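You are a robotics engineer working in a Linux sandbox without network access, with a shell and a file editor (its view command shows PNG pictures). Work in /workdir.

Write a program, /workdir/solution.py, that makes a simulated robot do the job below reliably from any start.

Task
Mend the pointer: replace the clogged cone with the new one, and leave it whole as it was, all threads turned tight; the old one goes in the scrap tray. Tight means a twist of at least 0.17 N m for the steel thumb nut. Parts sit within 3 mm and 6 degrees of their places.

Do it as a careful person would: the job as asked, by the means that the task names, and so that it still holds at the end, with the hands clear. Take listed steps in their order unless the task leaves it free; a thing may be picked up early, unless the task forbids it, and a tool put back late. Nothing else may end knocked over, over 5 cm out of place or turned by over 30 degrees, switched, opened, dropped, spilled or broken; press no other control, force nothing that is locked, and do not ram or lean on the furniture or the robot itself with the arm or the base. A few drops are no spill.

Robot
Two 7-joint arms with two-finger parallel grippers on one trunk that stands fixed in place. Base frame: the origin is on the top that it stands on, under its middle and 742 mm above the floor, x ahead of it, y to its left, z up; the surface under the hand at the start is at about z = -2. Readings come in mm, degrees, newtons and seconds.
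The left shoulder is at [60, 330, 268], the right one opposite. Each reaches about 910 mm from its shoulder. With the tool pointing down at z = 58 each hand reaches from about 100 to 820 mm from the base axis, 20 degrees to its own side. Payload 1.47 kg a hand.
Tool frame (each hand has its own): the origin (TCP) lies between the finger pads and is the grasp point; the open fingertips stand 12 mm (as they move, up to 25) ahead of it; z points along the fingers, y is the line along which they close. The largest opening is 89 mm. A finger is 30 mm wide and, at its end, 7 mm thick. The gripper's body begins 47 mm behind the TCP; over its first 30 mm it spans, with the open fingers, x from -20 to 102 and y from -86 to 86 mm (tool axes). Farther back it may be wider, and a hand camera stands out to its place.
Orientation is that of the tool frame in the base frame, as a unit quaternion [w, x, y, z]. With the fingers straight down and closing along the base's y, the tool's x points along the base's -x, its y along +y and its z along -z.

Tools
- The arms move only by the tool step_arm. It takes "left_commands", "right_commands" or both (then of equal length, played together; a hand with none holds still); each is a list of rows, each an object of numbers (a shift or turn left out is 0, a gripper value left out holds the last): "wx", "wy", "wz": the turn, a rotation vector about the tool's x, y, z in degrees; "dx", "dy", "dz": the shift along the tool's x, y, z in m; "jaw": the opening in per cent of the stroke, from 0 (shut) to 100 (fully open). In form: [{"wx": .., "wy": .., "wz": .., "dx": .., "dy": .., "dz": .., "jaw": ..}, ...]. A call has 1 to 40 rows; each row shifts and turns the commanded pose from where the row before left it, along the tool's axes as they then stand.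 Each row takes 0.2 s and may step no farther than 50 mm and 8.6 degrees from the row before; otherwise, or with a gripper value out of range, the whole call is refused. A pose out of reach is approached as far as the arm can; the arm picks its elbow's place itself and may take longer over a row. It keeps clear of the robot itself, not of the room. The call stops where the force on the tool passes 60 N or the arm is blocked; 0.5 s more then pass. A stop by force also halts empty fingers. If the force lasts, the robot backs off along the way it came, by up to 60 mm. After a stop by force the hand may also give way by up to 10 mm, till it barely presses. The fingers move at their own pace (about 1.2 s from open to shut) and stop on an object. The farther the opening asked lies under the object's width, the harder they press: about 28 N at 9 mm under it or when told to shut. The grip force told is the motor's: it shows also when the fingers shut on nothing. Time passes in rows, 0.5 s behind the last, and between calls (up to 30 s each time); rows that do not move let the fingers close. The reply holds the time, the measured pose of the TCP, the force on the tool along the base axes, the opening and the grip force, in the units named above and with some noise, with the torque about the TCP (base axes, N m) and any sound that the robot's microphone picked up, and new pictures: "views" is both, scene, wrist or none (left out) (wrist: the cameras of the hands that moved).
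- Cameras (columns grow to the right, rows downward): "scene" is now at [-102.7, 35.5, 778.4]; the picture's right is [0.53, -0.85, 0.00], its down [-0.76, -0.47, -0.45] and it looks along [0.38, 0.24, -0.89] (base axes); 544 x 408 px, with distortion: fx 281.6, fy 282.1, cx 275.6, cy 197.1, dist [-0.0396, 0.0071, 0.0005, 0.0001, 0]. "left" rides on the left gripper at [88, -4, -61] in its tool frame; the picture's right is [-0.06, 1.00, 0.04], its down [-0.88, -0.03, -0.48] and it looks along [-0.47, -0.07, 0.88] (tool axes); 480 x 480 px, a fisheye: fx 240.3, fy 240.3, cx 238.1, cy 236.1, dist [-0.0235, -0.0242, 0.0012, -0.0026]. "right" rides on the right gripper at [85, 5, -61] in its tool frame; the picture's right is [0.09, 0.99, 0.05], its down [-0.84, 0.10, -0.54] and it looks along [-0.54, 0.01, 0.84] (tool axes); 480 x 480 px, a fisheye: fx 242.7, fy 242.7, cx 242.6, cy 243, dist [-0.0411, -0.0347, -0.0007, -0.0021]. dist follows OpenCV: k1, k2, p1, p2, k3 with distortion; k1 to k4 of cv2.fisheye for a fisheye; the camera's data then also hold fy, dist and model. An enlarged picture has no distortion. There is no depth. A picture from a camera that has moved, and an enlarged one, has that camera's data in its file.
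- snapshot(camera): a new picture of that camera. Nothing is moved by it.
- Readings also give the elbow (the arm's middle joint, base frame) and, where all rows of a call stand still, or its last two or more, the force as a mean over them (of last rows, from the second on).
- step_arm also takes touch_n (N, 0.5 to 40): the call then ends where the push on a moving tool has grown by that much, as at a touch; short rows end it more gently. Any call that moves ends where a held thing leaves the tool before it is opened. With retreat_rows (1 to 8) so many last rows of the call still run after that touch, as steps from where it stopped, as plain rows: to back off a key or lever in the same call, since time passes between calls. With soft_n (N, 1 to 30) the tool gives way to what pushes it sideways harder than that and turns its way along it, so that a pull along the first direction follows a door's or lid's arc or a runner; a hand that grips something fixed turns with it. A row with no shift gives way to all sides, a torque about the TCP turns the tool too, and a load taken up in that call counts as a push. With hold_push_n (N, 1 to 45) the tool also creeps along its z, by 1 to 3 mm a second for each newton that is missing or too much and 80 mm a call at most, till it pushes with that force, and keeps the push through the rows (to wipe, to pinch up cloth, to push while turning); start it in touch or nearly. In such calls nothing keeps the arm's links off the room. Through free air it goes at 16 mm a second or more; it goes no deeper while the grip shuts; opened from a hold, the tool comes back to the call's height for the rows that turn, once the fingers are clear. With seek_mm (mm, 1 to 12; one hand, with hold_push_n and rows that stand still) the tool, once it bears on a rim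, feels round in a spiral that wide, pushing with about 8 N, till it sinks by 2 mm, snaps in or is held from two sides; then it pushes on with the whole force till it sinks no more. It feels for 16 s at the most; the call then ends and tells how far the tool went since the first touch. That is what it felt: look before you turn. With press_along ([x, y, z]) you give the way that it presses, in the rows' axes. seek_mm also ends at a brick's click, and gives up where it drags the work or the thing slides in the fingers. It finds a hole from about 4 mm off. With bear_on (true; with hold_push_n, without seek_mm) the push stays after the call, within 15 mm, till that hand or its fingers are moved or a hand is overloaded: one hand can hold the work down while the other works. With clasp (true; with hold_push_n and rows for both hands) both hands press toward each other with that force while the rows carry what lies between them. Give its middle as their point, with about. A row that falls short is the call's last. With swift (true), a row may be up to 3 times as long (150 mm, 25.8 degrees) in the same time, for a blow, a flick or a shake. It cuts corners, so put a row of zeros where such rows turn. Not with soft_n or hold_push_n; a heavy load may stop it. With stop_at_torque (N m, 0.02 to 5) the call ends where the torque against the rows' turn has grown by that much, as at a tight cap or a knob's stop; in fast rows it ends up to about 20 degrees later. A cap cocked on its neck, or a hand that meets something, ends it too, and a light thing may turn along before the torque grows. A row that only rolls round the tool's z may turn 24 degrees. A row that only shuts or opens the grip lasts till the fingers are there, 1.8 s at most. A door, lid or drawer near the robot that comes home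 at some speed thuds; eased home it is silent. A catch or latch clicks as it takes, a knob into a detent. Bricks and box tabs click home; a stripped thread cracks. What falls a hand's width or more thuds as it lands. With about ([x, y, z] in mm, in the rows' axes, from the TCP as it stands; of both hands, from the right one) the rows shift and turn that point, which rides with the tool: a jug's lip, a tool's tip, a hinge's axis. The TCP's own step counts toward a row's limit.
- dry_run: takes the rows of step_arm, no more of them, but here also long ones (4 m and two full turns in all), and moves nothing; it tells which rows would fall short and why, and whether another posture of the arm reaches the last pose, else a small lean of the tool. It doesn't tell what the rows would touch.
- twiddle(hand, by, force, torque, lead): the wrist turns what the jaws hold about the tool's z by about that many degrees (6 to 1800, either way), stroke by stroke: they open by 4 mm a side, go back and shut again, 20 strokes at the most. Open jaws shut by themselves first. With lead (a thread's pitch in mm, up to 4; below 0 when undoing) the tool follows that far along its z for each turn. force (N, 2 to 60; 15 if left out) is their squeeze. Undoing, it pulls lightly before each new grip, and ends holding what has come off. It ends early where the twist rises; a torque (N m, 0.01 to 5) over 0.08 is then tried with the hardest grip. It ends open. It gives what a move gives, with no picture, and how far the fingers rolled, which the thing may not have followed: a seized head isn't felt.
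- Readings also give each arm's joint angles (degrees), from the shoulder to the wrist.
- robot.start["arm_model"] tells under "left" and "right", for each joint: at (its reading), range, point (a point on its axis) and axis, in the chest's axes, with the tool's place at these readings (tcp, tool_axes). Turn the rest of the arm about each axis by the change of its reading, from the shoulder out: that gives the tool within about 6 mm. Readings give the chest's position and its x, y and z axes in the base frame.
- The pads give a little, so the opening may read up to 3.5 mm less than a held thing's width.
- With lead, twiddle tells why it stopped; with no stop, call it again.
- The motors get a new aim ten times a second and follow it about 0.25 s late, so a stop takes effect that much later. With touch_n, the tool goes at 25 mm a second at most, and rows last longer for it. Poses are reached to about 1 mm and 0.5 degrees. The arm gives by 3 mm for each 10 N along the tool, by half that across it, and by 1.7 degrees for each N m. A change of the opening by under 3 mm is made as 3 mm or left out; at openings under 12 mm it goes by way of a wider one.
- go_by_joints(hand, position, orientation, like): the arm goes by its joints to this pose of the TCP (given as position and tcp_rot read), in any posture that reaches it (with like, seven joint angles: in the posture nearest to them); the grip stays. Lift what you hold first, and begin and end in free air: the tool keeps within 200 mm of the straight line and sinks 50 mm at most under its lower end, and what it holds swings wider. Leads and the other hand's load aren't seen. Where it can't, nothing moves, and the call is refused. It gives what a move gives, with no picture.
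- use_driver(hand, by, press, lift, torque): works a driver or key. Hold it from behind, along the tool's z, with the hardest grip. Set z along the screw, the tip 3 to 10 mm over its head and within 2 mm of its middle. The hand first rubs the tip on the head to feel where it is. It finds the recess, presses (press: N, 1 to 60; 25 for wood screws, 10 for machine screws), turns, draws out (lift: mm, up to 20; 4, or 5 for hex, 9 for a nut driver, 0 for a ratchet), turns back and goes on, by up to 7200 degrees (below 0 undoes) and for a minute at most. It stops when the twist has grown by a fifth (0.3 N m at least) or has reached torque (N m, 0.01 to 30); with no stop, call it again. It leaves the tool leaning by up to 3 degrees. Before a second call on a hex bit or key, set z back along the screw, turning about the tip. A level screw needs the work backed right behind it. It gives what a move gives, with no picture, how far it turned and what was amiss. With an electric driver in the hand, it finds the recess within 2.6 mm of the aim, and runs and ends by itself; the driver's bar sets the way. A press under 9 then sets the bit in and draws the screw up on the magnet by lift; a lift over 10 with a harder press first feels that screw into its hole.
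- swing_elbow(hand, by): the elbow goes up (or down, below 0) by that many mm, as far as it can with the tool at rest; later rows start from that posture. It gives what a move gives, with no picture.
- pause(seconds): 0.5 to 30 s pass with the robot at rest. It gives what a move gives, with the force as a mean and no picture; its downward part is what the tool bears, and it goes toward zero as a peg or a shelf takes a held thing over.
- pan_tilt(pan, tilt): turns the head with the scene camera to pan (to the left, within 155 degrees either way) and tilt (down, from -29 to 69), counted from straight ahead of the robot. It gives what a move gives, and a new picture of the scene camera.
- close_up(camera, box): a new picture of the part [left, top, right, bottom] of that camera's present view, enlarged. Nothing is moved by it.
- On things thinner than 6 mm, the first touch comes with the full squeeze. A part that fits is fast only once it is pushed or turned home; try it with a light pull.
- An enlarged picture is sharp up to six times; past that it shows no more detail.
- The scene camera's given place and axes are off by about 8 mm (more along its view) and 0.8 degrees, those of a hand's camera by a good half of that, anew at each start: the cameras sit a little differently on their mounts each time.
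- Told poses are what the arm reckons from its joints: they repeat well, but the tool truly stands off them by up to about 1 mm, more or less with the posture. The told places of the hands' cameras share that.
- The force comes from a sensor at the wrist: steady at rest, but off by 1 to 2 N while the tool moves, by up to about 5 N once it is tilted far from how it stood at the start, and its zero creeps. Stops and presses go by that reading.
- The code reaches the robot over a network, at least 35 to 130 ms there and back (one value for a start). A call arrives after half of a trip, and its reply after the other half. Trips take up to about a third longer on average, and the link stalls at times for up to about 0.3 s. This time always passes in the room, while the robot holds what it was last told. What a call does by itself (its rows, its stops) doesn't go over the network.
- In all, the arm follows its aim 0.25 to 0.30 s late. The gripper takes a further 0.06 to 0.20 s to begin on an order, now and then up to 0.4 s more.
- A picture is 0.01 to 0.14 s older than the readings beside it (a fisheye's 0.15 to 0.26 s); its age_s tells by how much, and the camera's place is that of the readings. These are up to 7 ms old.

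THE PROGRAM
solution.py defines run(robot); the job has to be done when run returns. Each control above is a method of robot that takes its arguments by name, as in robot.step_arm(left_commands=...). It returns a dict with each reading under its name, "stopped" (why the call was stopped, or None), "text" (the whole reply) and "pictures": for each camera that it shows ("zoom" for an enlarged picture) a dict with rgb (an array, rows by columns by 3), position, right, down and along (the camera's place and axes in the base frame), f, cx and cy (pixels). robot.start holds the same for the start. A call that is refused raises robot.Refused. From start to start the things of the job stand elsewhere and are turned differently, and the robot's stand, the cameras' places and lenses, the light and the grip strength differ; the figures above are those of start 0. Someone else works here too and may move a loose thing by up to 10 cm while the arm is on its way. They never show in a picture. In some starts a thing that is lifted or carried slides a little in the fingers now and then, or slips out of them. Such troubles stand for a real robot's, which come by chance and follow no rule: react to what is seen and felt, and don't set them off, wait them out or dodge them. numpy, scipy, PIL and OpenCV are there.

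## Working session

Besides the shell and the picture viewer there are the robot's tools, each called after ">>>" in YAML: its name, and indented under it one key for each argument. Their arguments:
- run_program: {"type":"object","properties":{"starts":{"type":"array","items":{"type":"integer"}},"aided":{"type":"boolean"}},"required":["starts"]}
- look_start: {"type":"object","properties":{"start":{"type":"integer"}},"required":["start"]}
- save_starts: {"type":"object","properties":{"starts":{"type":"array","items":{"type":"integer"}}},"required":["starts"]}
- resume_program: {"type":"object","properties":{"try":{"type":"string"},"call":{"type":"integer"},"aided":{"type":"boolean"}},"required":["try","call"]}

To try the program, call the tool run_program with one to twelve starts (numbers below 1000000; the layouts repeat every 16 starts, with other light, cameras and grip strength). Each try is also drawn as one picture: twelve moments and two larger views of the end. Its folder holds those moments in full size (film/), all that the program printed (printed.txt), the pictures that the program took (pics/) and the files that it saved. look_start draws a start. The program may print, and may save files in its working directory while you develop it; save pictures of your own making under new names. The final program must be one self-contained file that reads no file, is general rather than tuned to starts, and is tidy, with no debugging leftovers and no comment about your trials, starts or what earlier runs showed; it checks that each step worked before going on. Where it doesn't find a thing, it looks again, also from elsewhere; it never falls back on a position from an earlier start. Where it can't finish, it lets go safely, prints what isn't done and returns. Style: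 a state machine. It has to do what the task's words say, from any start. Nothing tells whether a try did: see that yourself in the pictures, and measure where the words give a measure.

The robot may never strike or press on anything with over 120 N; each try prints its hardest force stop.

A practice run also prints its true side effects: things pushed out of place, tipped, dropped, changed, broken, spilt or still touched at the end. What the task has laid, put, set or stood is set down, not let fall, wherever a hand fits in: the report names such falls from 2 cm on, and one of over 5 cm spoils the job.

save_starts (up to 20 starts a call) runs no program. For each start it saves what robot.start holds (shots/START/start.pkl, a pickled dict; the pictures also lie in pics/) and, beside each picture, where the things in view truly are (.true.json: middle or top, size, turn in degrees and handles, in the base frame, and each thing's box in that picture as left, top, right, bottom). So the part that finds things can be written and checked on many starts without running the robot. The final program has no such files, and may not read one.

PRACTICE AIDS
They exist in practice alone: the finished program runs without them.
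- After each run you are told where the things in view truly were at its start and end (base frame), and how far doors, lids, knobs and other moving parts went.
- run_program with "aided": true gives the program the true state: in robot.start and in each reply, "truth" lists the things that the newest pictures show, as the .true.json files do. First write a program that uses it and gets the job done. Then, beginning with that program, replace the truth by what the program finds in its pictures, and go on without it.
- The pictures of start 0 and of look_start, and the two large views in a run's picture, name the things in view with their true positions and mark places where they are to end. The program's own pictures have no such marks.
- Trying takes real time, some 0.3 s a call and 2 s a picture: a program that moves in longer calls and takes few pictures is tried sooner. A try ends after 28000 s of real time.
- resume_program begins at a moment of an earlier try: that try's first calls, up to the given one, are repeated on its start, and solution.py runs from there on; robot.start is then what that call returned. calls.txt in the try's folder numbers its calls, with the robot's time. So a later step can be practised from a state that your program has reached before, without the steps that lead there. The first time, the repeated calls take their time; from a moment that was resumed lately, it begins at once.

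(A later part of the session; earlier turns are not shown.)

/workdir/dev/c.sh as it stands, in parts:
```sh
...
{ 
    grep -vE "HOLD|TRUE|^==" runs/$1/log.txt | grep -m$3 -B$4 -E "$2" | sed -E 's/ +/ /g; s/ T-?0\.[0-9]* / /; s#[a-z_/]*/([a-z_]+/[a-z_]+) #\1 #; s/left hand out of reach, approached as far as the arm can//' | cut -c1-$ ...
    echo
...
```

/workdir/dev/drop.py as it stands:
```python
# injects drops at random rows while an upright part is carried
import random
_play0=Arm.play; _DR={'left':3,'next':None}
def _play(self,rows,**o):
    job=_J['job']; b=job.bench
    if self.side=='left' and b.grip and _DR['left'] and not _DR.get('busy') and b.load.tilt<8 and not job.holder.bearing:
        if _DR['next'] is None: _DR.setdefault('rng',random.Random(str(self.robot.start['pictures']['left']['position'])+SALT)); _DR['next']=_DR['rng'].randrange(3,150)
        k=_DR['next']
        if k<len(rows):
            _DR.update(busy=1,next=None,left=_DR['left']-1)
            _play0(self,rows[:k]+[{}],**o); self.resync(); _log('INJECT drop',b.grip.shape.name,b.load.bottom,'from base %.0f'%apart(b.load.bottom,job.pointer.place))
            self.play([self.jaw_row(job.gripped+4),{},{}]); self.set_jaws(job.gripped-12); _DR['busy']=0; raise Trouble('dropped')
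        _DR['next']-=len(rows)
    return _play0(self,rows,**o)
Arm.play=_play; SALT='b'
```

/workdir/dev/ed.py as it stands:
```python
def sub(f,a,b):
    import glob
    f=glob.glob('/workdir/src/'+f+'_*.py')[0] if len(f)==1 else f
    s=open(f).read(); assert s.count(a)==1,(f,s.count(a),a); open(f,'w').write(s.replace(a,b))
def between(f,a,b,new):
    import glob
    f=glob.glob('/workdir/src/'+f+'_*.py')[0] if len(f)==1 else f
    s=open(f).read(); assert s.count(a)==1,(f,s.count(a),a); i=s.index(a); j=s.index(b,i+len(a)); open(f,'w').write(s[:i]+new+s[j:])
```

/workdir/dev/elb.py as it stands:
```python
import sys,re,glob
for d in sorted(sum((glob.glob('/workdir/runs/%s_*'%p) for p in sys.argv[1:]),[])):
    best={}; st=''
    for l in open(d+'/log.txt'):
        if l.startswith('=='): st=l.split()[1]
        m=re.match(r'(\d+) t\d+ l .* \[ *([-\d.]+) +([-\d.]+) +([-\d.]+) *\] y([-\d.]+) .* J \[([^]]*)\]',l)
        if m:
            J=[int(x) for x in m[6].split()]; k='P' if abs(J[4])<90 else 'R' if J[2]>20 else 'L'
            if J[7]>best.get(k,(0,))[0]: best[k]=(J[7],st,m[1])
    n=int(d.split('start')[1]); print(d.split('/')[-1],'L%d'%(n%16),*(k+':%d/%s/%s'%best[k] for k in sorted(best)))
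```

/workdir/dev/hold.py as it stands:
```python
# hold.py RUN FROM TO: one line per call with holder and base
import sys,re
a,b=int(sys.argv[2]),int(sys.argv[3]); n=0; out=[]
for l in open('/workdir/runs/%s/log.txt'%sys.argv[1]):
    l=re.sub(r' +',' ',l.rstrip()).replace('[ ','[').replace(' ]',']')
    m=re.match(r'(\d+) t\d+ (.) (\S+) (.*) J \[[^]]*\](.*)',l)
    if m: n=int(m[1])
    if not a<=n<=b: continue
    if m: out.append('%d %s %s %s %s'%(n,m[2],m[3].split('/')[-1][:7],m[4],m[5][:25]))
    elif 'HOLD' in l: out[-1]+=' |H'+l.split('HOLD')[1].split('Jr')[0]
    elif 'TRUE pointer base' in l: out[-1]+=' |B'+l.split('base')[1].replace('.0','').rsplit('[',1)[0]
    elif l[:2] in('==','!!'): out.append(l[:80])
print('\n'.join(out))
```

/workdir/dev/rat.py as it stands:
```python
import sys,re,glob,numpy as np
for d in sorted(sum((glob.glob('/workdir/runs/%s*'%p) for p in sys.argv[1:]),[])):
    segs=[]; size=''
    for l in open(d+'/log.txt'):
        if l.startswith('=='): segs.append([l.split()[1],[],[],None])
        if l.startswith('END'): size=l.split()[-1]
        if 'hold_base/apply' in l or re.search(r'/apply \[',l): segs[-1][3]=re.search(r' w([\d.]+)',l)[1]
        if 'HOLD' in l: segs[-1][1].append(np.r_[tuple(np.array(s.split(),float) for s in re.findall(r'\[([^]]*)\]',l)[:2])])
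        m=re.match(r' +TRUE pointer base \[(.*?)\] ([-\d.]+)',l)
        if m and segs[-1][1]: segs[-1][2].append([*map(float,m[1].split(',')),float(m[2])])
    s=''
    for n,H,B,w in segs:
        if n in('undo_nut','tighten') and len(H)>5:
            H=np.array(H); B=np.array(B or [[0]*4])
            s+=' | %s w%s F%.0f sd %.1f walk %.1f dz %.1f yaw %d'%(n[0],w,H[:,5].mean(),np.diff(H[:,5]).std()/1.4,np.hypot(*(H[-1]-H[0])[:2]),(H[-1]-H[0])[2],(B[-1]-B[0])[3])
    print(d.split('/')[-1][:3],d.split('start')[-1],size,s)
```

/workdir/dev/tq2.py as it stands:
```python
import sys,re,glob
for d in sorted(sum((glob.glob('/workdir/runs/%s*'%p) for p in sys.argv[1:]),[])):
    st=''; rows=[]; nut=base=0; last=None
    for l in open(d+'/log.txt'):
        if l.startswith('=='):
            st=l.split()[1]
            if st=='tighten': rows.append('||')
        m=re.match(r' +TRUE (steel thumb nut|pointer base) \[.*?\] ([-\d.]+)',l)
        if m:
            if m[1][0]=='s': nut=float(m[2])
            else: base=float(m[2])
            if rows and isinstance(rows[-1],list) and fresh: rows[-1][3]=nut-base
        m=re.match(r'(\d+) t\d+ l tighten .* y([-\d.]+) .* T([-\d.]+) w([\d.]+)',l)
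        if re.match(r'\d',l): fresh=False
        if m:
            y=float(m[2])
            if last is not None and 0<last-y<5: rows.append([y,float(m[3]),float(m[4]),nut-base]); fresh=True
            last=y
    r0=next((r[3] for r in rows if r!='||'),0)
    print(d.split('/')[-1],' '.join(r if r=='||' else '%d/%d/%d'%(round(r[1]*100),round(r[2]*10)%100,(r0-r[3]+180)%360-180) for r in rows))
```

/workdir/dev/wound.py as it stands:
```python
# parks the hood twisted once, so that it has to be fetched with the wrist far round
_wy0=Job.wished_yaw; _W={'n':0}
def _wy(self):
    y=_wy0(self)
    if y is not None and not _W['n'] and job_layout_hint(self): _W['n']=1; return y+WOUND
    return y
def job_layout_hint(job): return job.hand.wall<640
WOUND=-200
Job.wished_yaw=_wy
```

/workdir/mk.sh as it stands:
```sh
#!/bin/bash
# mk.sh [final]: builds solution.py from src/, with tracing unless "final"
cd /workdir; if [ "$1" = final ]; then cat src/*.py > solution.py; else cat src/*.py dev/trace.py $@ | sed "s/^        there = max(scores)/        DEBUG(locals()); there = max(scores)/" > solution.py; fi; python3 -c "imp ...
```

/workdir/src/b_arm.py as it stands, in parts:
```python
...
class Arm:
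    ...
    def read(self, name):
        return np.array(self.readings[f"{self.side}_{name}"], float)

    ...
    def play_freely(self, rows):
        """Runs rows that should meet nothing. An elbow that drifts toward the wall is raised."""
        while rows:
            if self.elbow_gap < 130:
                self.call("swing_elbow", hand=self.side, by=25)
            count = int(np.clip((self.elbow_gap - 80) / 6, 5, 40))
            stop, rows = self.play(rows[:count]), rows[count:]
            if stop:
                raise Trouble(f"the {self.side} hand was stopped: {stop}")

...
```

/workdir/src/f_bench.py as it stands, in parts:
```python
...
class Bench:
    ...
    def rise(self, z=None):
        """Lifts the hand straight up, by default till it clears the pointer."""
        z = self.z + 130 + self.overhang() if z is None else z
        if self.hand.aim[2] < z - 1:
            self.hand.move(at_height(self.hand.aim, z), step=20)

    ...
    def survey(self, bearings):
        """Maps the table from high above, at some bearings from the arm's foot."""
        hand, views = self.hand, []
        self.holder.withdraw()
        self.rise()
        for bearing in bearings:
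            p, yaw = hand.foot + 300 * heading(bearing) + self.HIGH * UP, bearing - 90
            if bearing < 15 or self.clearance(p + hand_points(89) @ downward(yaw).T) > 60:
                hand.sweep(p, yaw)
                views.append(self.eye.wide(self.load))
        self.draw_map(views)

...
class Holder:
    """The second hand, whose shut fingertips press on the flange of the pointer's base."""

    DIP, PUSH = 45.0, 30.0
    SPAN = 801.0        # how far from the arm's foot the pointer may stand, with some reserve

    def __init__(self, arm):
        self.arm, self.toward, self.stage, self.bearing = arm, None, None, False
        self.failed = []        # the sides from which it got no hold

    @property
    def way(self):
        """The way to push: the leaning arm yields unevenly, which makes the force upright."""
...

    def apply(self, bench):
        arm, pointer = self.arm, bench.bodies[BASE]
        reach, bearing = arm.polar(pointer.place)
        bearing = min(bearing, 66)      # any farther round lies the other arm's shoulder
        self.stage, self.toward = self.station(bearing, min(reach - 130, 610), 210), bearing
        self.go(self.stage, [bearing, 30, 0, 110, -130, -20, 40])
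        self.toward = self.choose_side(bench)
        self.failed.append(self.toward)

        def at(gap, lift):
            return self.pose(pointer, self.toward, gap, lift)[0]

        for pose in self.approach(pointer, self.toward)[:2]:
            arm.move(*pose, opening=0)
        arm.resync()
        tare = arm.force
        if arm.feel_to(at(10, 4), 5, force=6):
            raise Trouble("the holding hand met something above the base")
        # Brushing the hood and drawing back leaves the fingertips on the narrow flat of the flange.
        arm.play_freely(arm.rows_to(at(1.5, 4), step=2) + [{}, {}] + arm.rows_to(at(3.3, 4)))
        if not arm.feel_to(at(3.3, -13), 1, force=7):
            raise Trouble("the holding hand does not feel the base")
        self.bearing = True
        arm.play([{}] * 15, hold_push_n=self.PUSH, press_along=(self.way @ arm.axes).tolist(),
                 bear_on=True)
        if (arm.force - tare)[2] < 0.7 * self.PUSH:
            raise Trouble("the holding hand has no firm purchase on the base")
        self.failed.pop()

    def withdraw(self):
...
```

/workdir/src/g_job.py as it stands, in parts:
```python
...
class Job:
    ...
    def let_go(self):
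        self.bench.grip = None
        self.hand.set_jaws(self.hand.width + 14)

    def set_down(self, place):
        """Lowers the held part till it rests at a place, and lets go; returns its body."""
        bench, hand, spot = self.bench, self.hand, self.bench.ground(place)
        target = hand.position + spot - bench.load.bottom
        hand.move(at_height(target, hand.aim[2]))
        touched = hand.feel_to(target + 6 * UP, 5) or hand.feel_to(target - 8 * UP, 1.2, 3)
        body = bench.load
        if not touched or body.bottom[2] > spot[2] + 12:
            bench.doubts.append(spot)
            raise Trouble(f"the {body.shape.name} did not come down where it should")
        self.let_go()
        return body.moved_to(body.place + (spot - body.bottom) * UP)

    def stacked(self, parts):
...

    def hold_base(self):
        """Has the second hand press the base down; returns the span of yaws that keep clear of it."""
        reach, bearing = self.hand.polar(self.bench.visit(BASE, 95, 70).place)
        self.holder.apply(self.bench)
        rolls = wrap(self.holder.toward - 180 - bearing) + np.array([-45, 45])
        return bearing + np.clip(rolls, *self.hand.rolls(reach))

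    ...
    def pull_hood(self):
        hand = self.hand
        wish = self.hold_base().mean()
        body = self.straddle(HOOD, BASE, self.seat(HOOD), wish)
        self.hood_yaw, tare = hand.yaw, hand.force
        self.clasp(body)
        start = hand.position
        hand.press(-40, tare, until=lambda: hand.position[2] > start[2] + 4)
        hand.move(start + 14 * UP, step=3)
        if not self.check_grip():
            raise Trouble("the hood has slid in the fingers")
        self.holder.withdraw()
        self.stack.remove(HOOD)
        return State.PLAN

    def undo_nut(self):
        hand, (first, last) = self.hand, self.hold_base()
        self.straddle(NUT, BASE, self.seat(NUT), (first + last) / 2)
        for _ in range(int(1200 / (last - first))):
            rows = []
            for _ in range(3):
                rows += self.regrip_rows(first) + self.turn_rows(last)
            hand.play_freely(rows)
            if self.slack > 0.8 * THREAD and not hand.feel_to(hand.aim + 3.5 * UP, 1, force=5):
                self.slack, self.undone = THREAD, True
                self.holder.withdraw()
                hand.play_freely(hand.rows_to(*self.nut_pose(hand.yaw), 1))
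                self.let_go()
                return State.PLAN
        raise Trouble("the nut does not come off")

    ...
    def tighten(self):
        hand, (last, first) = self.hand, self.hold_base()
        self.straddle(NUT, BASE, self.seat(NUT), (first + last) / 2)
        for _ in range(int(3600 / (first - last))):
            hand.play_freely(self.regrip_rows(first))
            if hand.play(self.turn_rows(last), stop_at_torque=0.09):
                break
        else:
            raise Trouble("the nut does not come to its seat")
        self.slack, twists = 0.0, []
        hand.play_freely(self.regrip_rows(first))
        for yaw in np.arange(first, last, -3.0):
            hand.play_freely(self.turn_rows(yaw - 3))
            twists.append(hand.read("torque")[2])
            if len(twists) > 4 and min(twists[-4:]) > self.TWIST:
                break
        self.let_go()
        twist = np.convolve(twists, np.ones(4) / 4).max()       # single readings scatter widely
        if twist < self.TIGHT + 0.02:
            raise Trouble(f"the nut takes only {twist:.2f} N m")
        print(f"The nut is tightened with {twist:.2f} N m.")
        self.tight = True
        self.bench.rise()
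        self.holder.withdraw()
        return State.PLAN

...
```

```bash
cd /workdir && python3 - <<'E'
exec(open('dev/ed.py').read())
sub('f','''    DIP, PUSH = 45.0, 30.0
''','''    DIP = 45.0
''')
sub('f','def apply(self, bench):','def apply(self, bench, push):')
sub('f','''hold_push_n=self.PUSH, press_along=(self.way @ arm.axes).tolist(),
                 bear_on=True)
        if (arm.force - tare)[2] < 0.7 * self.PUSH:''','''hold_push_n=push, press_along=(self.way @ arm.axes).tolist(), bear_on=True)
        if (arm.force - tare)[2] < 0.7 * push:''')
sub('g','def hold_base(self):','def hold_base(self, push):')
sub('g','self.holder.apply(self.bench)','self.holder.apply(self.bench, push)')
sub('g','self.hold_base().mean()','self.hold_base(self.FIRM).mean()')
sub('g','hand, (first, last) = self.hand, self.hold_base()','hand, (first, last) = self.hand, self.hold_base(self.STEADY)')
sub('g','hand, (last, first) = self.hand, self.hold_base()','hand, (last, first) = self.hand, self.hold_base(self.STEADY)')
sub('g','''    LEANS =''','''    FIRM, STEADY = 30.0, 21.0       # the push on the base against the hood's snap, and the nut's twist
    LEANS =''')
sub('g','for yaw in np.arange(first, last, -3.0):','for yaw in np.arange(first, last, -3.0)[:18]:')
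sub('g','''                break
        self.let_go()
        twist =''','''                break
        self.holder.withdraw()
        self.let_go()
        twist =''')
sub('g','''        self.tight = True
        self.bench.rise()
        self.holder.withdraw()
''','''        self.tight = True
''')
E
./mk.sh dev/wound.py; python3 dev/hold.py 069_start200 415 422; grep -n -A12 "== fetch" runs/069_start200/log.txt | tail -30 | sed -E 's/ +/ /g; s/ F \[[^]]*\] T[-0-9.]*//' | grep -v "fit\|TRUE" | cut -c1-150
```

```text
1979 solution.py
415 l glide [288.8 165.6 147.2] y-135.6 F [-0.4 0.5 0.] T-0.01 w69.9 
417 l glide [288.4 165.3 147.2] y58.2 F [-0.6 0.5 -0.1] T0.00 w69.9 
418 l glide [288.3 165.4 147.2] y16.3 F [-0.7 0.5 -0.2] T0.00 w69.9 
420 l move [288.6 165.5 147.2] y16.4 F [-0.4 0.4 0.] T-0.01 w69.9 
421 l move [288. 165.2 112.1] y16.3 F [-0.4 0.4 0.3] T-0.01 w69.9 
383-== set_on 217
384-218 t431 l set_on/visit/travel/carry/glide [234.2 29.3 124.2] y-155.0 w22.1 J [ 59 -14 0 150 0 43 85 348] 
--
404:== fetch 231
405-232 t447 l fetch/straddle/visit/travel/rise/move [261.8 41.4 147.5] y-155.0 w35.6 J [ 55 -16 0 147 0 48 80 356] 
406-233 t449 l fetch/straddle/visit/travel/sweep/glide [319.9 284. 146.8] y-109.8 w41.6 J [ 26 -38 -16 162 -12 54 90 404] 
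408-235 t452 l fetch/straddle/move [320.8 284.8 51.8] y-109.8 w41.6 J [ 25 -19 -19 169 -13 29 89 367] 
410-237 t453 l fetch/straddle/move [320.3 285. 41.9] y-109.8 w41.6 J [ 26 -16 -19 169 -12 26 88 361] 
411-238 t454 l fetch/straddle/feel_to [319.9 284.9 21.6] y-110.0 w41.6 J [ 27 -10 -20 170 -10 20 87 348] 
412-239 t456 l fetch/clasp/shut_on/set_jaws [319.9 285. 21.6] y-109.8 w23.2 J [ 27 -10 -20 170 -10 20 87 348] 
415-== plan 240
416-== set_on 240
--
1039:== fetch 414
1040-415 t726 l fetch/visit/travel/sweep/glide [288.8 165.6 147.2] y-135.6 w69.9 J [ 22 -32 13 160 9 52 72 364] 
1042-417 t732 l fetch/straddle/visit/travel/sweep/glide [288.4 165.3 147.2] y58.2 w69.9 J [ 55 -33 -19 159 -13 53 -75 440] 
1043-418 t734 l fetch/straddle/visit/travel/sweep/glide [288.3 165.4 147.2] y16.3 w69.9 J [ 63 -36 -28 159 -20 54 -111 463] 
1045-420 t735 l fetch/straddle/move [288.6 165.5 147.2] y16.4 w69.9 J [ 46 -32 -10 160 -7 52 -121 420] 
1046-421 t736 l fetch/straddle/move [288. 165.2 112.1] y16.3 w69.9 J [ 46 -27 -11 163 -7 44 -121 403] 
1048-423 t738 l fetch/straddle/move [288.2 164.7 101.2] y16.3 w69.9 J [ 46 -25 -12 164 -7 41 -122 396] 
1049-424 t740 l fetch/straddle/feel_to [288.3 164.1 61.4] y16.3 w69.9 J [ 47 -17 -13 166 -7 31 -122 365] 
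1050-425 t742 l fetch/clasp/shut_on/set_jaws [288.3 164.2 61.5] y16.3 w51.5 J [ 47 -17 -12 166 -7 31 -122 365] 
```

>>> run_program:
  starts: [200,184,183,176]
  aided: true

```text
start 200: the program ran to its end; ended at 714 s after 395 calls; force stops 0; side effects: none; picture: runs/073_start200/film.png
truly, at the start (base frame, mm): new cone middle [165.0, 199.0, 7.0], turned -40.0 degrees; pointer hood middle [260.0, 38.0, 56.0], turned -106.0 degrees; scrap tray top [214.0, -116.0, -4.0], turned -118.0 degrees; leaflet middle [504.0, -16.0, 131.0], turned -93.0 degrees; tone block middle [292.0, -208.0, 3.0], turned -81.0 degrees; tone block middle [393.0, -336.0, 3.0], turned 21.0 degrees; scrap tray middle [214.0, -116.0, 6.0], turned -118.0 degrees; tone block middle [218.0, -241.0, 3.0], turned -122.0 degrees; pointer base middle [260.0, 38.0, 34.0], turned -106.0 degrees; tone block middle [307.0, -447.0, 3.0], turned 155.0 degrees
truly, at the end (base frame, mm): new cone middle [264.0, 42.0, 35.0], turned -53.0 degrees; pointer hood middle [264.0, 42.0, 56.0], turned -106.0 degrees; clogged cone middle [215.0, -117.0, 11.0], turned -123.0 degrees; scrap tray top [214.0, -117.0, -4.0], turned -118.0 degrees; scrap tray middle [214.0, -117.0, 6.0], turned -118.0 degrees; pointer base middle [264.0, 42.0, 34.0], turned -110.0 degrees; tone block middle [292.0, -208.0, 3.0], turned -81.0 degrees; tone block middle [218.0, -241.0, 3.0], turned -122.0 degrees; leaflet middle [504.0, -16.0, 131.0], turned -93.0 degrees; tone block middle [393.0, -336.0, 3.0], turned 21.0 degrees; tone block middle [307.0, -447.0, 3.0], turned 155.0 degrees; tone scale frame middle [199.0, -459.0, -1.0], turned -103.0 degrees
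The nut is tightened with 0.29 N m.
The pointer is mended, and the clogged cone is in the scrap tray.

start 184: the program ran to its end; ended at 722 s after 415 calls; force stops 0; side effects: none; picture: runs/073_start184/film.png
truly, at the start (base frame, mm): new cone middle [165.0, 199.0, 7.0], turned -40.0 degrees; pointer hood middle [260.0, 39.0, 56.0], turned -106.0 degrees; scrap tray top [214.0, -116.0, -4.0], turned -118.0 degrees; leaflet middle [504.0, -16.0, 131.0], turned -93.0 degrees; tone block middle [293.0, -208.0, 3.0], turned -81.0 degrees; scrap tray middle [214.0, -116.0, 6.0], turned -118.0 degrees; pointer base middle [260.0, 39.0, 34.0], turned -106.0 degrees; tone block middle [218.0, -241.0, 3.0], turned -122.0 degrees; tone block middle [393.0, -336.0, 3.0], turned 21.0 degrees
truly, at the end (base frame, mm): new cone middle [262.0, 40.0, 35.0], turned -49.0 degrees; pointer hood middle [261.0, 40.0, 56.0], turned -107.0 degrees; clogged cone middle [216.0, -116.0, 11.0], turned -121.0 degrees; scrap tray top [214.0, -116.0, -4.0], turned -118.0 degrees; scrap tray middle [214.0, -116.0, 6.0], turned -118.0 degrees; pointer base middle [261.0, 40.0, 34.0], turned -108.0 degrees; tone block middle [293.0, -208.0, 3.0], turned -81.0 degrees; tone block middle [218.0, -241.0, 3.0], turned -122.0 degrees; leaflet middle [504.0, -16.0, 131.0], turned -93.0 degrees; tone block middle [393.0, -336.0, 3.0], turned 21.0 degrees; tone block middle [307.0, -446.0, 3.0], turned 155.0 degrees; tone scale frame middle [200.0, -459.0, -1.0], turned -103.0 degrees
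The nut is tightened with 0.30 N m.
The pointer is mended, and the clogged cone is in the scrap tray.

start 183: the program ran to its end; ended at 718 s after 403 calls; force stops 0; side effects: none; picture: runs/073_start183/film.png
truly, at the start (base frame, mm): new cone middle [168.0, 189.0, 10.0], turned -133.0 degrees; pointer hood middle [304.0, 74.0, 62.0], turned -103.0 degrees; scrap tray top [324.0, 287.0, -2.0], turned 82.0 degrees; leaflet middle [569.0, 84.0, 136.0], turned -94.0 degrees; tone block middle [336.0, -134.0, 6.0], turned -112.0 degrees; pointer base middle [304.0, 74.0, 39.0], turned -103.0 degrees; scrap tray middle [324.0, 287.0, 7.0], turned 82.0 degrees; tone block middle [400.0, -257.0, 6.0], turned 33.0 degrees; tone block middle [244.0, -134.0, 6.0], turned -38.0 degrees
truly, at the end (base frame, mm): new cone middle [306.0, 76.0, 40.0], turned -128.0 degrees; pointer hood middle [306.0, 76.0, 62.0], turned -102.0 degrees; clogged cone middle [324.0, 284.0, 14.0], turned -66.0 degrees; scrap tray top [324.0, 287.0, -2.0], turned 82.0 degrees; scrap tray middle [324.0, 287.0, 7.0], turned 82.0 degrees; pointer base middle [306.0, 76.0, 39.0], turned -104.0 degrees; tone block middle [400.0, -257.0, 6.0], turned 33.0 degrees; leaflet middle [569.0, 84.0, 136.0], turned -94.0 degrees; tone block middle [425.0, -387.0, 6.0], turned 172.0 degrees; tone block middle [336.0, -134.0, 6.0], turned -112.0 degrees; tone scale frame middle [293.0, -430.0, 2.0], turned -97.0 degrees; tone block middle [244.0, -134.0, 6.0], turned -38.0 degrees; tone block middle [403.0, -481.0, 6.0], turned -63.0 degrees
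The nut is tightened with 0.31 N m.
The pointer is mended, and the clogged cone is in the scrap tray.

start 176: the program ran to its end; ended at 654 s after 367 calls; force stops 0; side effects: none; picture: runs/073_start176/film.png
truly, at the start (base frame, mm): new cone middle [395.0, 313.0, 13.0], turned -89.0 degrees; pointer hood middle [286.0, 278.0, 64.0], turned -79.0 degrees; scrap tray top [244.0, 101.0, 2.0], turned -144.0 degrees; leaflet middle [533.0, 368.0, 122.0], turned -96.0 degrees; tone block middle [346.0, -69.0, 8.0], turned -69.0 degrees; tone block middle [387.0, -159.0, 8.0], turned 0.0 degrees; pointer base middle [286.0, 278.0, 41.0], turned -79.0 degrees; scrap tray middle [244.0, 101.0, 11.0], turned -144.0 degrees; tone block middle [202.0, -23.0, 8.0], turned -79.0 degrees; tone block middle [368.0, -241.0, 8.0], turned 175.0 degrees
truly, at the end (base frame, mm): new cone middle [287.0, 279.0, 42.0], turned 172.0 degrees; pointer hood middle [286.0, 279.0, 64.0], turned -81.0 degrees; clogged cone middle [247.0, 102.0, 17.0], turned -118.0 degrees; scrap tray top [244.0, 101.0, 2.0], turned -144.0 degrees; scrap tray middle [244.0, 101.0, 11.0], turned -144.0 degrees; tone block middle [202.0, -23.0, 8.0], turned -79.0 degrees; pointer base middle [286.0, 279.0, 41.0], turned -80.0 degrees; tone block middle [346.0, -69.0, 8.0], turned -69.0 degrees; tone block middle [368.0, -241.0, 8.0], turned 175.0 degrees; tone block middle [387.0, -159.0, 8.0], turned 0.0 degrees; tone block middle [304.0, -341.0, 8.0], turned -57.0 degrees; tone scale frame middle [218.0, -230.0, 5.0], turned -96.0 degrees; leaflet middle [533.0, 368.0, 122.0], turned -96.0 degrees; tone block middle [240.0, -431.0, 8.0], turned -154.0 degrees
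The nut is tightened with 0.29 N m.
The pointer is mended, and the clogged cone is in the scrap tray.
```

```bash
cd /workdir && python3 dev/rat.py 073; python3 dev/tq2.py 073; python3 dev/elb.py 073; grep -c swing_elbow runs/073*/calls.txt; for r in 200 184; do grep -E "TRUE pointer base|^== " runs/073_start$r/log.txt | grep -v plan | awk '/^==/{s=$2;next} {y=$7; if(y!=p){printf "%s:%s ",s,y}; p=y} END{print ""}'; done
```

```text
073 176 0.996  | u w0.0 F23 sd 0.3 walk 0.5 dz 0.0 yaw 0 | t w0.0 F22 sd 0.4 walk 1.3 dz -0.3 yaw -1
073 183 1.027  | u w0.0 F22 sd 0.3 walk 1.2 dz 0.0 yaw 0 | t w0.0 F22 sd 0.4 walk 1.8 dz 0.3 yaw -2
073 184 0.971  | u w0.0 F22 sd 0.3 walk 0.1 dz 0.0 yaw 0 | t w0.0 F23 sd 0.2 walk 0.2 dz 0.0 yaw -1
073 200 0.965  | u w0.0 F23 sd 0.9 walk 0.7 dz -0.2 yaw -1 | t w0.0 F22 sd 0.7 walk 1.2 dz -0.3 yaw -3
073_start176 || 18/47/0 24/47/3 23/47/6 35/47/8 34/47/11
073_start183 || 21/57/0 23/57/1 20/57/1 16/57/1 11/57/1 9/52/1 3/52/1 15/48/1 26/48/1 34/52/3 33/52/5 31/52/5
073_start184 || 14/40/0 9/36/0 10/36/0 14/32/2 15/32/3 22/32/5 27/36/7 30/36/9 34/36/11 29/40/11
073_start200 || 20/39/0 10/39/0 13/37/0 8/37/0 22/32/0 26/32/2 30/37/4 28/37/6 32/37/7
073_start176 L0 P:414/measure/15 R:573/fetch/319
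073_start183 L7 L:424/fetch/189 P:413/find/159 R:530/find/165
073_start184 L8 L:436/park/183 P:492/fetch/364
073_start200 L8 L:438/park/183 P:461/fetch/340
runs/073_start176/calls.txt:5
runs/073_start183/calls.txt:2
runs/073_start184/calls.txt:1
runs/073_start200/calls.txt:2
survey:-106.0 undo_nut:-107.0 tighten:-108.0 tighten:-109.0 tighten:-110.0 
survey:-106.0 set_on:-107.0 tighten:-108.0 
```

```bash
cd /workdir && f() { grep -E "^($2) t" runs/$1/log.txt | sed -E 's/ +/ /g; s/ F \[[^]]*\] T[-0-9.]*//; s#[a-z_/]*/([a-z_]+/[a-z_]+) #\1 #' | cut -c1-130; grep swing runs/$1/calls.txt | cut -d' ' -f1 | tr '\n' ' '; echo; }; f 073_start183 '16[0-9]|17[0-2]'; f 073_start176 '31[3-9]|32[0-4]'; f 073_start184 '36[0-9]'
```

```text
160 t322 l change_posture/take_posture [223. 167.3 330. ] y-135.2 w50.0 J [-55 38 135 121 153 -87 -47 435] 
161 t325 l sweep/glide [286.6 290.2 189.2] y-80.2 w70.0 J [-86 40 123 142 143 -67 -20 496] 
162 t326 l sweep/glide [286.8 289.9 189.6] y-80.2 w70.0 J [-93 33 125 141 149 -63 -28 468] 
163 t327 l sweep/glide [286.4 290.3 150.3] y-80.2 w70.0 J [-90 31 119 144 147 -56 -28 459] 
165 t330 l sweep/glide [286.8 289.9 150.5] y-160.0 w70.0 J [-75 52 116 148 130 -70 -85 530] 
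167 t332 l sweep/glide [287. 289.6 150.1] y-160.0 w70.0 J [-78 46 116 147 134 -65 -90 513] 
168 t334 l sweep/glide [254.7 207.4 262.8] y-144.5 w70.0 J [-73 36 132 132 153 -75 -72 457] 
169 t335 l sweep/glide [222.2 166.3 329.6] y-135.1 w70.0 J [-72 29 140 120 161 -83 -60 422] 
170 t336 l change_posture/take_posture [222.2 167.6 329.8] y-135.2 w70.0 J [-55 38 135 121 153 -87 -47 434] 
171 t340 l change_posture/take_posture [222.5 167.1 329.7] y-135.0 w70.0 J [ 64 -19 -13 119 175 -79 -82 379] 
172 t342 l sweep/glide [191.4 147.9 189.9] y-154.0 w55.9 J [ 70 -15 -12 139 175 -56 -94 363] 
162 167 
313 t583 r go/take_posture [ 394.5 -270.9 334.8] y-80.0 w0.0 J [ -17 -38 10 136 -151 -40 58 -279] 
314 t584 l let_go/set_jaws [286. 278.1 101.9] y-85.2 w38.8 J [-72 41 107 150 130 -56 -11 489] 
315 t586 l rise/move [286.1 278.5 153.3] y-85.2 w38.8 J [-76 44 116 146 136 -65 -15 504] 
316 t588 l sweep/glide [290.2 406.1 153.1] y-81.6 w71.4 J [-98 58 114 146 126 -75 -31 572] 
318 t589 l sweep/glide [290.3 405.6 153. ] y-81.6 w71.4 J [-101 52 113 145 130 -70 -36 554] 
319 t591 l sweep/glide [290.3 404.9 153. ] y-104.5 w71.4 J [-98 58 114 146 126 -76 -53 573] 
321 t592 l straddle/move [290.7 404.8 152.9] y-104.5 w71.4 J [-101 52 113 145 130 -70 -58 552] 
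322 t593 l straddle/move [289.7 405.5 120.1] y-104.6 w71.4 J [-99 51 108 148 126 -66 -56 553] 
324 t594 l straddle/move [289.9 405. 120.1] y-104.6 w71.4 J [-101 45 108 147 130 -61 -61 532] 
31 69 318 321 324 
360 t642 l rise/move [260.9 39.6 147.6] y-123.3 w37.6 J [ 44 -16 11 147 4 48 108 345] 
361 t644 l sweep/glide [289.4 164.5 146.9] y-136.0 w70.8 J [ 37 -31 -1 160 -1 51 81 398] 
363 t649 l sweep/glide [289.8 164.4 147.4] y-268.5 w70.8 J [ 64 -36 -29 159 -20 54 -36 462] 
364 t651 l sweep/glide [289.7 164.4 147.3] y35.7 w70.8 J [ 75 -40 -40 158 -29 58 -84 492] 
365 t652 l sweep/glide [289.6 164.5 147. ] y35.9 w70.8 J [ 59 -34 -24 159 -16 53 -95 450] 
366 t653 l sweep/glide [289.6 164.5 147. ] y21.7 w70.8 J [ 62 -35 -26 159 -18 54 -107 457] 
368 t655 l straddle/move [288.3 164.3 111.9] y21.7 w70.8 J [ 62 -30 -28 162 -19 45 -107 436] 
365 
```

```bash
cd /workdir && python3 - <<'E'
exec(open('dev/ed.py').read())
sub('b','(self.elbow_gap - 80) / 6, 5, 40','(self.elbow_gap - 90) / 7, 4, 40')
sub('g','''        self.holder.withdraw()
        self.let_go()
        twist =''','''        self.holder.withdraw()
        self.let_go()
        self.tube -= 1.5        # the base creeps round a little with the nut
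        twist =''')
E
sed -i "s/SALT='b'/SALT='c'/" dev/drop.py; sed -i "s/'left':3/'left':2/" dev/drop.py; ./mk.sh dev/drop.py
```

```text
1986 solution.py
```

>>> run_program:
  starts: [186,188,189,187,177]
  aided: true

```text
start 186: the program ran to its end; ended at 670 s after 412 calls; force stops 0; side effects: none; picture: runs/074_start186/film.png
truly, at the start (base frame, mm): new cone middle [196.0, 532.0, 12.0], turned 161.0 degrees; pointer hood middle [250.0, 393.0, 63.0], turned -77.0 degrees; scrap tray top [282.0, 211.0, 1.0], turned -93.0 degrees; tone block middle [380.0, 93.0, 7.0], turned -113.0 degrees; tone block middle [447.0, -29.0, 7.0], turned -27.0 degrees; tone block middle [259.0, 102.0, 7.0], turned -110.0 degrees; tone block middle [366.0, -74.0, 7.0], turned -170.0 degrees; scrap tray middle [282.0, 211.0, 10.0], turned -93.0 degrees; leaflet middle [528.0, 337.0, 124.0], turned -85.0 degrees; tone scale frame middle [278.0, -134.0, 4.0], turned -89.0 degrees; tone block middle [373.0, -233.0, 7.0], turned -110.0 degrees
truly, at the end (base frame, mm): new cone middle [252.0, 394.0, 41.0], turned 45.0 degrees; pointer hood middle [252.0, 393.0, 63.0], turned -78.0 degrees; clogged cone middle [283.0, 213.0, 16.0], turned -119.0 degrees; scrap tray top [282.0, 211.0, 1.0], turned -93.0 degrees; scrap tray middle [282.0, 211.0, 10.0], turned -93.0 degrees; tone block middle [259.0, 102.0, 7.0], turned -110.0 degrees; pointer base middle [252.0, 393.0, 41.0], turned -76.0 degrees; tone block middle [380.0, 93.0, 7.0], turned -113.0 degrees; leaflet middle [528.0, 337.0, 124.0], turned -85.0 degrees; tone block middle [405.0, -302.0, 7.0], turned -94.0 degrees; tone block middle [373.0, -233.0, 7.0], turned -110.0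 degrees; tone block middle [447.0, -29.0, 7.0], turned -27.0 degrees; tone block middle [366.0, -74.0, 7.0], turned -170.0 degrees; tone scale frame middle [278.0, -134.0, 4.0], turned -89.0 degrees; tone block middle [201.0, -355.0, 7.0], turned -37.0 degrees
PARK: dropped
SCRAP: dropped
The nut is tightened with 0.28 N m.
The pointer is mended, and the clogged cone is in the scrap tray.

start 188: the program ran to its end; ended at 842 s after 485 calls; force stops 0; side effects: none; picture: runs/074_start188/film.png
truly, at the start (base frame, mm): new cone middle [156.0, 497.0, 8.0], turned -17.0 degrees; pointer hood middle [281.0, 449.0, 60.0], turned -64.0 degrees; scrap tray top [292.0, 314.0, -3.0], turned -100.0 degrees; tone block middle [416.0, -5.0, 3.0], turned -134.0 degrees; tone block middle [495.0, 84.0, 3.0], turned 46.0 degrees; tone block middle [482.0, -123.0, 3.0], turned -78.0 degrees; tone scale frame middle [327.0, -26.0, 0.0], turned -81.0 degrees; tone block middle [381.0, 147.0, 3.0], turned -85.0 degrees; tone block middle [269.0, 200.0, 3.0], turned -90.0 degrees; tone block middle [419.0, -279.0, 3.0], turned -46.0 degrees; leaflet middle [531.0, 375.0, 128.0], turned -85.0 degrees; tone block middle [325.0, -297.0, 3.0], turned 7.0 degrees; scrap tray middle [292.0, 314.0, 6.0], turned -100.0 degrees
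truly, at the end (base frame, mm): new cone middle [281.0, 450.0, 37.0], turned -109.0 degrees; clamp collar middle [280.0, 449.0, 60.0], turned -63.0 degrees; steel thumb nut middle [281.0, 449.0, 75.0], turned 2.0 degrees; pointer hood middle [281.0, 449.0, 60.0], turned -66.0 degrees; clogged cone middle [293.0, 318.0, 12.0], turned -93.0 degrees; scrap tray top [292.0, 312.0, -3.0], turned -100.0 degrees; scrap tray middle [292.0, 312.0, 6.0], turned -100.0 degrees; tone block middle [269.0, 200.0, 3.0], turned -90.0 degrees; pointer base middle [281.0, 449.0, 37.0], turned -65.0 degrees; tone block middle [381.0, 147.0, 3.0], turned -85.0 degrees; leaflet middle [531.0, 375.0, 128.0], turned -85.0 degrees; tone block middle [419.0, -279.0, 3.0], turned -46.0 degrees; tone block middle [325.0, -297.0, 3.0], turned 7.0 degrees; tone block middle [495.0, 84.0, 3.0], turned 46.0 degrees; tone block middle [482.0, -123.0, 3.0], turned -78.0 degrees; tone block middle [416.0, -5.0, 3.0], turned -134.0 degrees
LIFT_OFF: dropped
SET_ON: dropped
The nut is tightened with 0.31 N m.
The pointer is mended, and the clogged cone is in the scrap tray.

start 189: the program ran to its end; ended at 687 s after 431 calls; force stops 0; side effects: none; picture: runs/074_start189/film.png
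truly, at the start (base frame, mm): new cone middle [184.0, 437.0, 12.0], turned 109.0 degrees; pointer hood middle [303.0, 324.0, 65.0], turned -101.0 degrees; scrap tray top [273.0, 182.0, 0.0], turned -91.0 degrees; tone block middle [389.0, 57.0, 7.0], turned -152.0 degrees; tone block middle [282.0, 39.0, 7.0], turned -78.0 degrees; tone block middle [385.0, -65.0, 7.0], turned -9.0 degrees; scrap tray middle [273.0, 182.0, 9.0], turned -91.0 degrees; tone block middle [430.0, -134.0, 7.0], turned -173.0 degrees; leaflet middle [575.0, 415.0, 120.0], turned -88.0 degrees; tone scale frame middle [269.0, -157.0, 3.0], turned -103.0 degrees; pointer base middle [303.0, 324.0, 41.0], turned -101.0 degrees
truly, at the end (base frame, mm): new cone middle [306.0, 329.0, 42.0], turned 12.0 degrees; clamp collar middle [306.0, 330.0, 65.0], turned -102.0 degrees; steel thumb nut middle [305.0, 329.0, 81.0], turned 41.0 degrees; pointer hood middle [305.0, 329.0, 65.0], turned -104.0 degrees; clogged cone middle [274.0, 181.0, 16.0], turned -134.0 degrees; scrap tray top [273.0, 182.0, 0.0], turned -91.0 degrees; scrap tray middle [273.0, 182.0, 9.0], turned -91.0 degrees; pointer base middle [305.0, 329.0, 41.0], turned -102.0 degrees; tone block middle [282.0, 39.0, 7.0], turned -78.0 degrees; tone block middle [389.0, 57.0, 7.0], turned -152.0 degrees; tone block middle [385.0, -65.0, 7.0], turned -9.0 degrees; tone block middle [386.0, -315.0, 7.0], turned -126.0 degrees; tone block middle [351.0, -398.0, 7.0], turned -98.0 degrees; tone block middle [430.0, -134.0, 7.0], turned -173.0 degrees; tone block middle [248.0, -348.0, 7.0], turned -14.0 degrees; tone scale frame middle [269.0, -157.0, 3.0], turned -103.0 degrees
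PARK: dropped
LIFT_OFF: dropped
FETCH: the new cone is no longer under the hand
FETCH: the new cone is not seen at its place
The nut is tightened with 0.32 N m.
The pointer is mended, and the clogged cone is in the scrap tray.

start 187: the program ran to its end; ended at 1838 s after 1178 calls; force stops 0; side effects: none; picture: runs/074_start187/film.png
truly, at the start (base frame, mm): new cone middle [21.0, 185.0, 12.0], turned 45.0 degrees; pointer hood middle [188.0, 185.0, 62.0], turned -76.0 degrees; scrap tray top [212.0, 45.0, 0.0], turned -103.0 degrees; leaflet middle [415.0, 282.0, 134.0], turned -96.0 degrees; tone block middle [313.0, -82.0, 8.0], turned -66.0 degrees; tone block middle [382.0, -193.0, 8.0], turned -28.0 degrees; scrap tray middle [212.0, 45.0, 10.0], turned -103.0 degrees; pointer base middle [188.0, 185.0, 40.0], turned -76.0 degrees; tone block middle [201.0, -92.0, 8.0], turned -134.0 degrees
truly, at the end (base frame, mm): new cone middle [21.0, 185.0, 12.0], turned 45.0 degrees; clamp collar middle [188.0, 185.0, 63.0], turned -76.0 degrees; steel thumb nut middle [188.0, 185.0, 79.0], turned 57.0 degrees; pointer hood middle [160.0, 408.0, 23.0], turned -27.0 degrees; clogged cone middle [188.0, 185.0, 40.0], turned -76.0 degrees; scrap tray top [205.0, 28.0, 0.0], turned -104.0 degrees; scrap tray middle [205.0, 28.0, 10.0], turned -104.0 degrees; pointer base middle [188.0, 185.0, 40.0], turned -76.0 degrees; tone block middle [201.0, -92.0, 8.0], turned -134.0 degrees; tone block middle [313.0, -82.0, 8.0], turned -66.0 degrees; leaflet middle [415.0, 282.0, 134.0], turned -96.0 degrees; tone block middle [382.0, -193.0, 8.0], turned -28.0 degrees; tone block middle [317.0, -322.0, 8.0], turned 178.0 degrees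; tone block middle [313.0, -416.0, 8.0], turned -67.0 degrees; tone scale frame middle [204.0, -297.0, 4.0], turned -87.0 degrees; tone block middle [297.0, -495.0, 8.0], turned -116.0 degrees
PARK: dropped
FIND: the hood is not found
FIND: the hood is not found
FIND: the hood is not found
FIND: the hood is not found
FIND: the hood is not found
PICK_UP: the fingers shut to 42.0 mm, which is not the hood
FIND: the hood is not found
PICK_UP: the hood is no longer under the hand
FIND: the hood is not found
FIND: the hood is not found
PICK_UP: the fingers shut to 42.0 mm, which is not the hood
FIND: the hood is not found
FIND: the hood is not found
Not done: the clogged cone into the scrap tray; the new cone on; the collar on; the nut on; the hood on; the nut tight; the hood pressed home; the last look.

start 177: the program ran to its end; ended at 774 s after 457 calls; force stops 0; side effects: none; picture: runs/074_start177/film.png
truly, at the start (base frame, mm): new cone middle [247.0, 512.0, 13.0], turned -169.0 degrees; pointer hood middle [228.0, 343.0, 64.0], turned -87.0 degrees; scrap tray top [299.0, 207.0, 2.0], turned -95.0 degrees; tone block middle [377.0, 73.0, 9.0], turned -131.0 degrees; tone block middle [465.0, 32.0, 9.0], turned 47.0 degrees; tone block middle [279.0, 76.0, 9.0], turned -58.0 degrees; tone block middle [485.0, -100.0, 9.0], turned 165.0 degrees; scrap tray middle [299.0, 207.0, 12.0], turned -95.0 degrees; tone scale frame middle [334.0, -120.0, 5.0], turned -77.0 degrees; tone block middle [474.0, -228.0, 9.0], turned -77.0 degrees
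truly, at the end (base frame, mm): pointer hood middle [228.0, 343.0, 64.0], turned -89.0 degrees; clogged cone middle [319.0, 177.0, 17.0], turned 154.0 degrees; scrap tray top [299.0, 207.0, 2.0], turned -95.0 degrees; scrap tray middle [299.0, 207.0, 12.0], turned -95.0 degrees; tone block middle [279.0, 76.0, 9.0], turned -58.0 degrees; tone block middle [377.0, 73.0, 9.0], turned -131.0 degrees; pointer base middle [228.0, 343.0, 41.0], turned -87.0 degrees; tone block middle [465.0, 32.0, 9.0], turned 47.0 degrees; tone block middle [360.0, -316.0, 9.0], turned -4.0 degrees; leaflet middle [463.0, 480.0, 138.0], turned -83.0 degrees; tone block middle [453.0, -336.0, 9.0], turned -138.0 degrees; tone block middle [474.0, -228.0, 9.0], turned -77.0 degrees; tone scale frame middle [334.0, -120.0, 5.0], turned -77.0 degrees; tone block middle [485.0, -100.0, 9.0], turned 165.0 degrees
PARK: dropped
SCRAP: dropped
The nut is tightened with 0.26 N m.
The pointer is mended, and the clogged cone is in the scrap tray.
```

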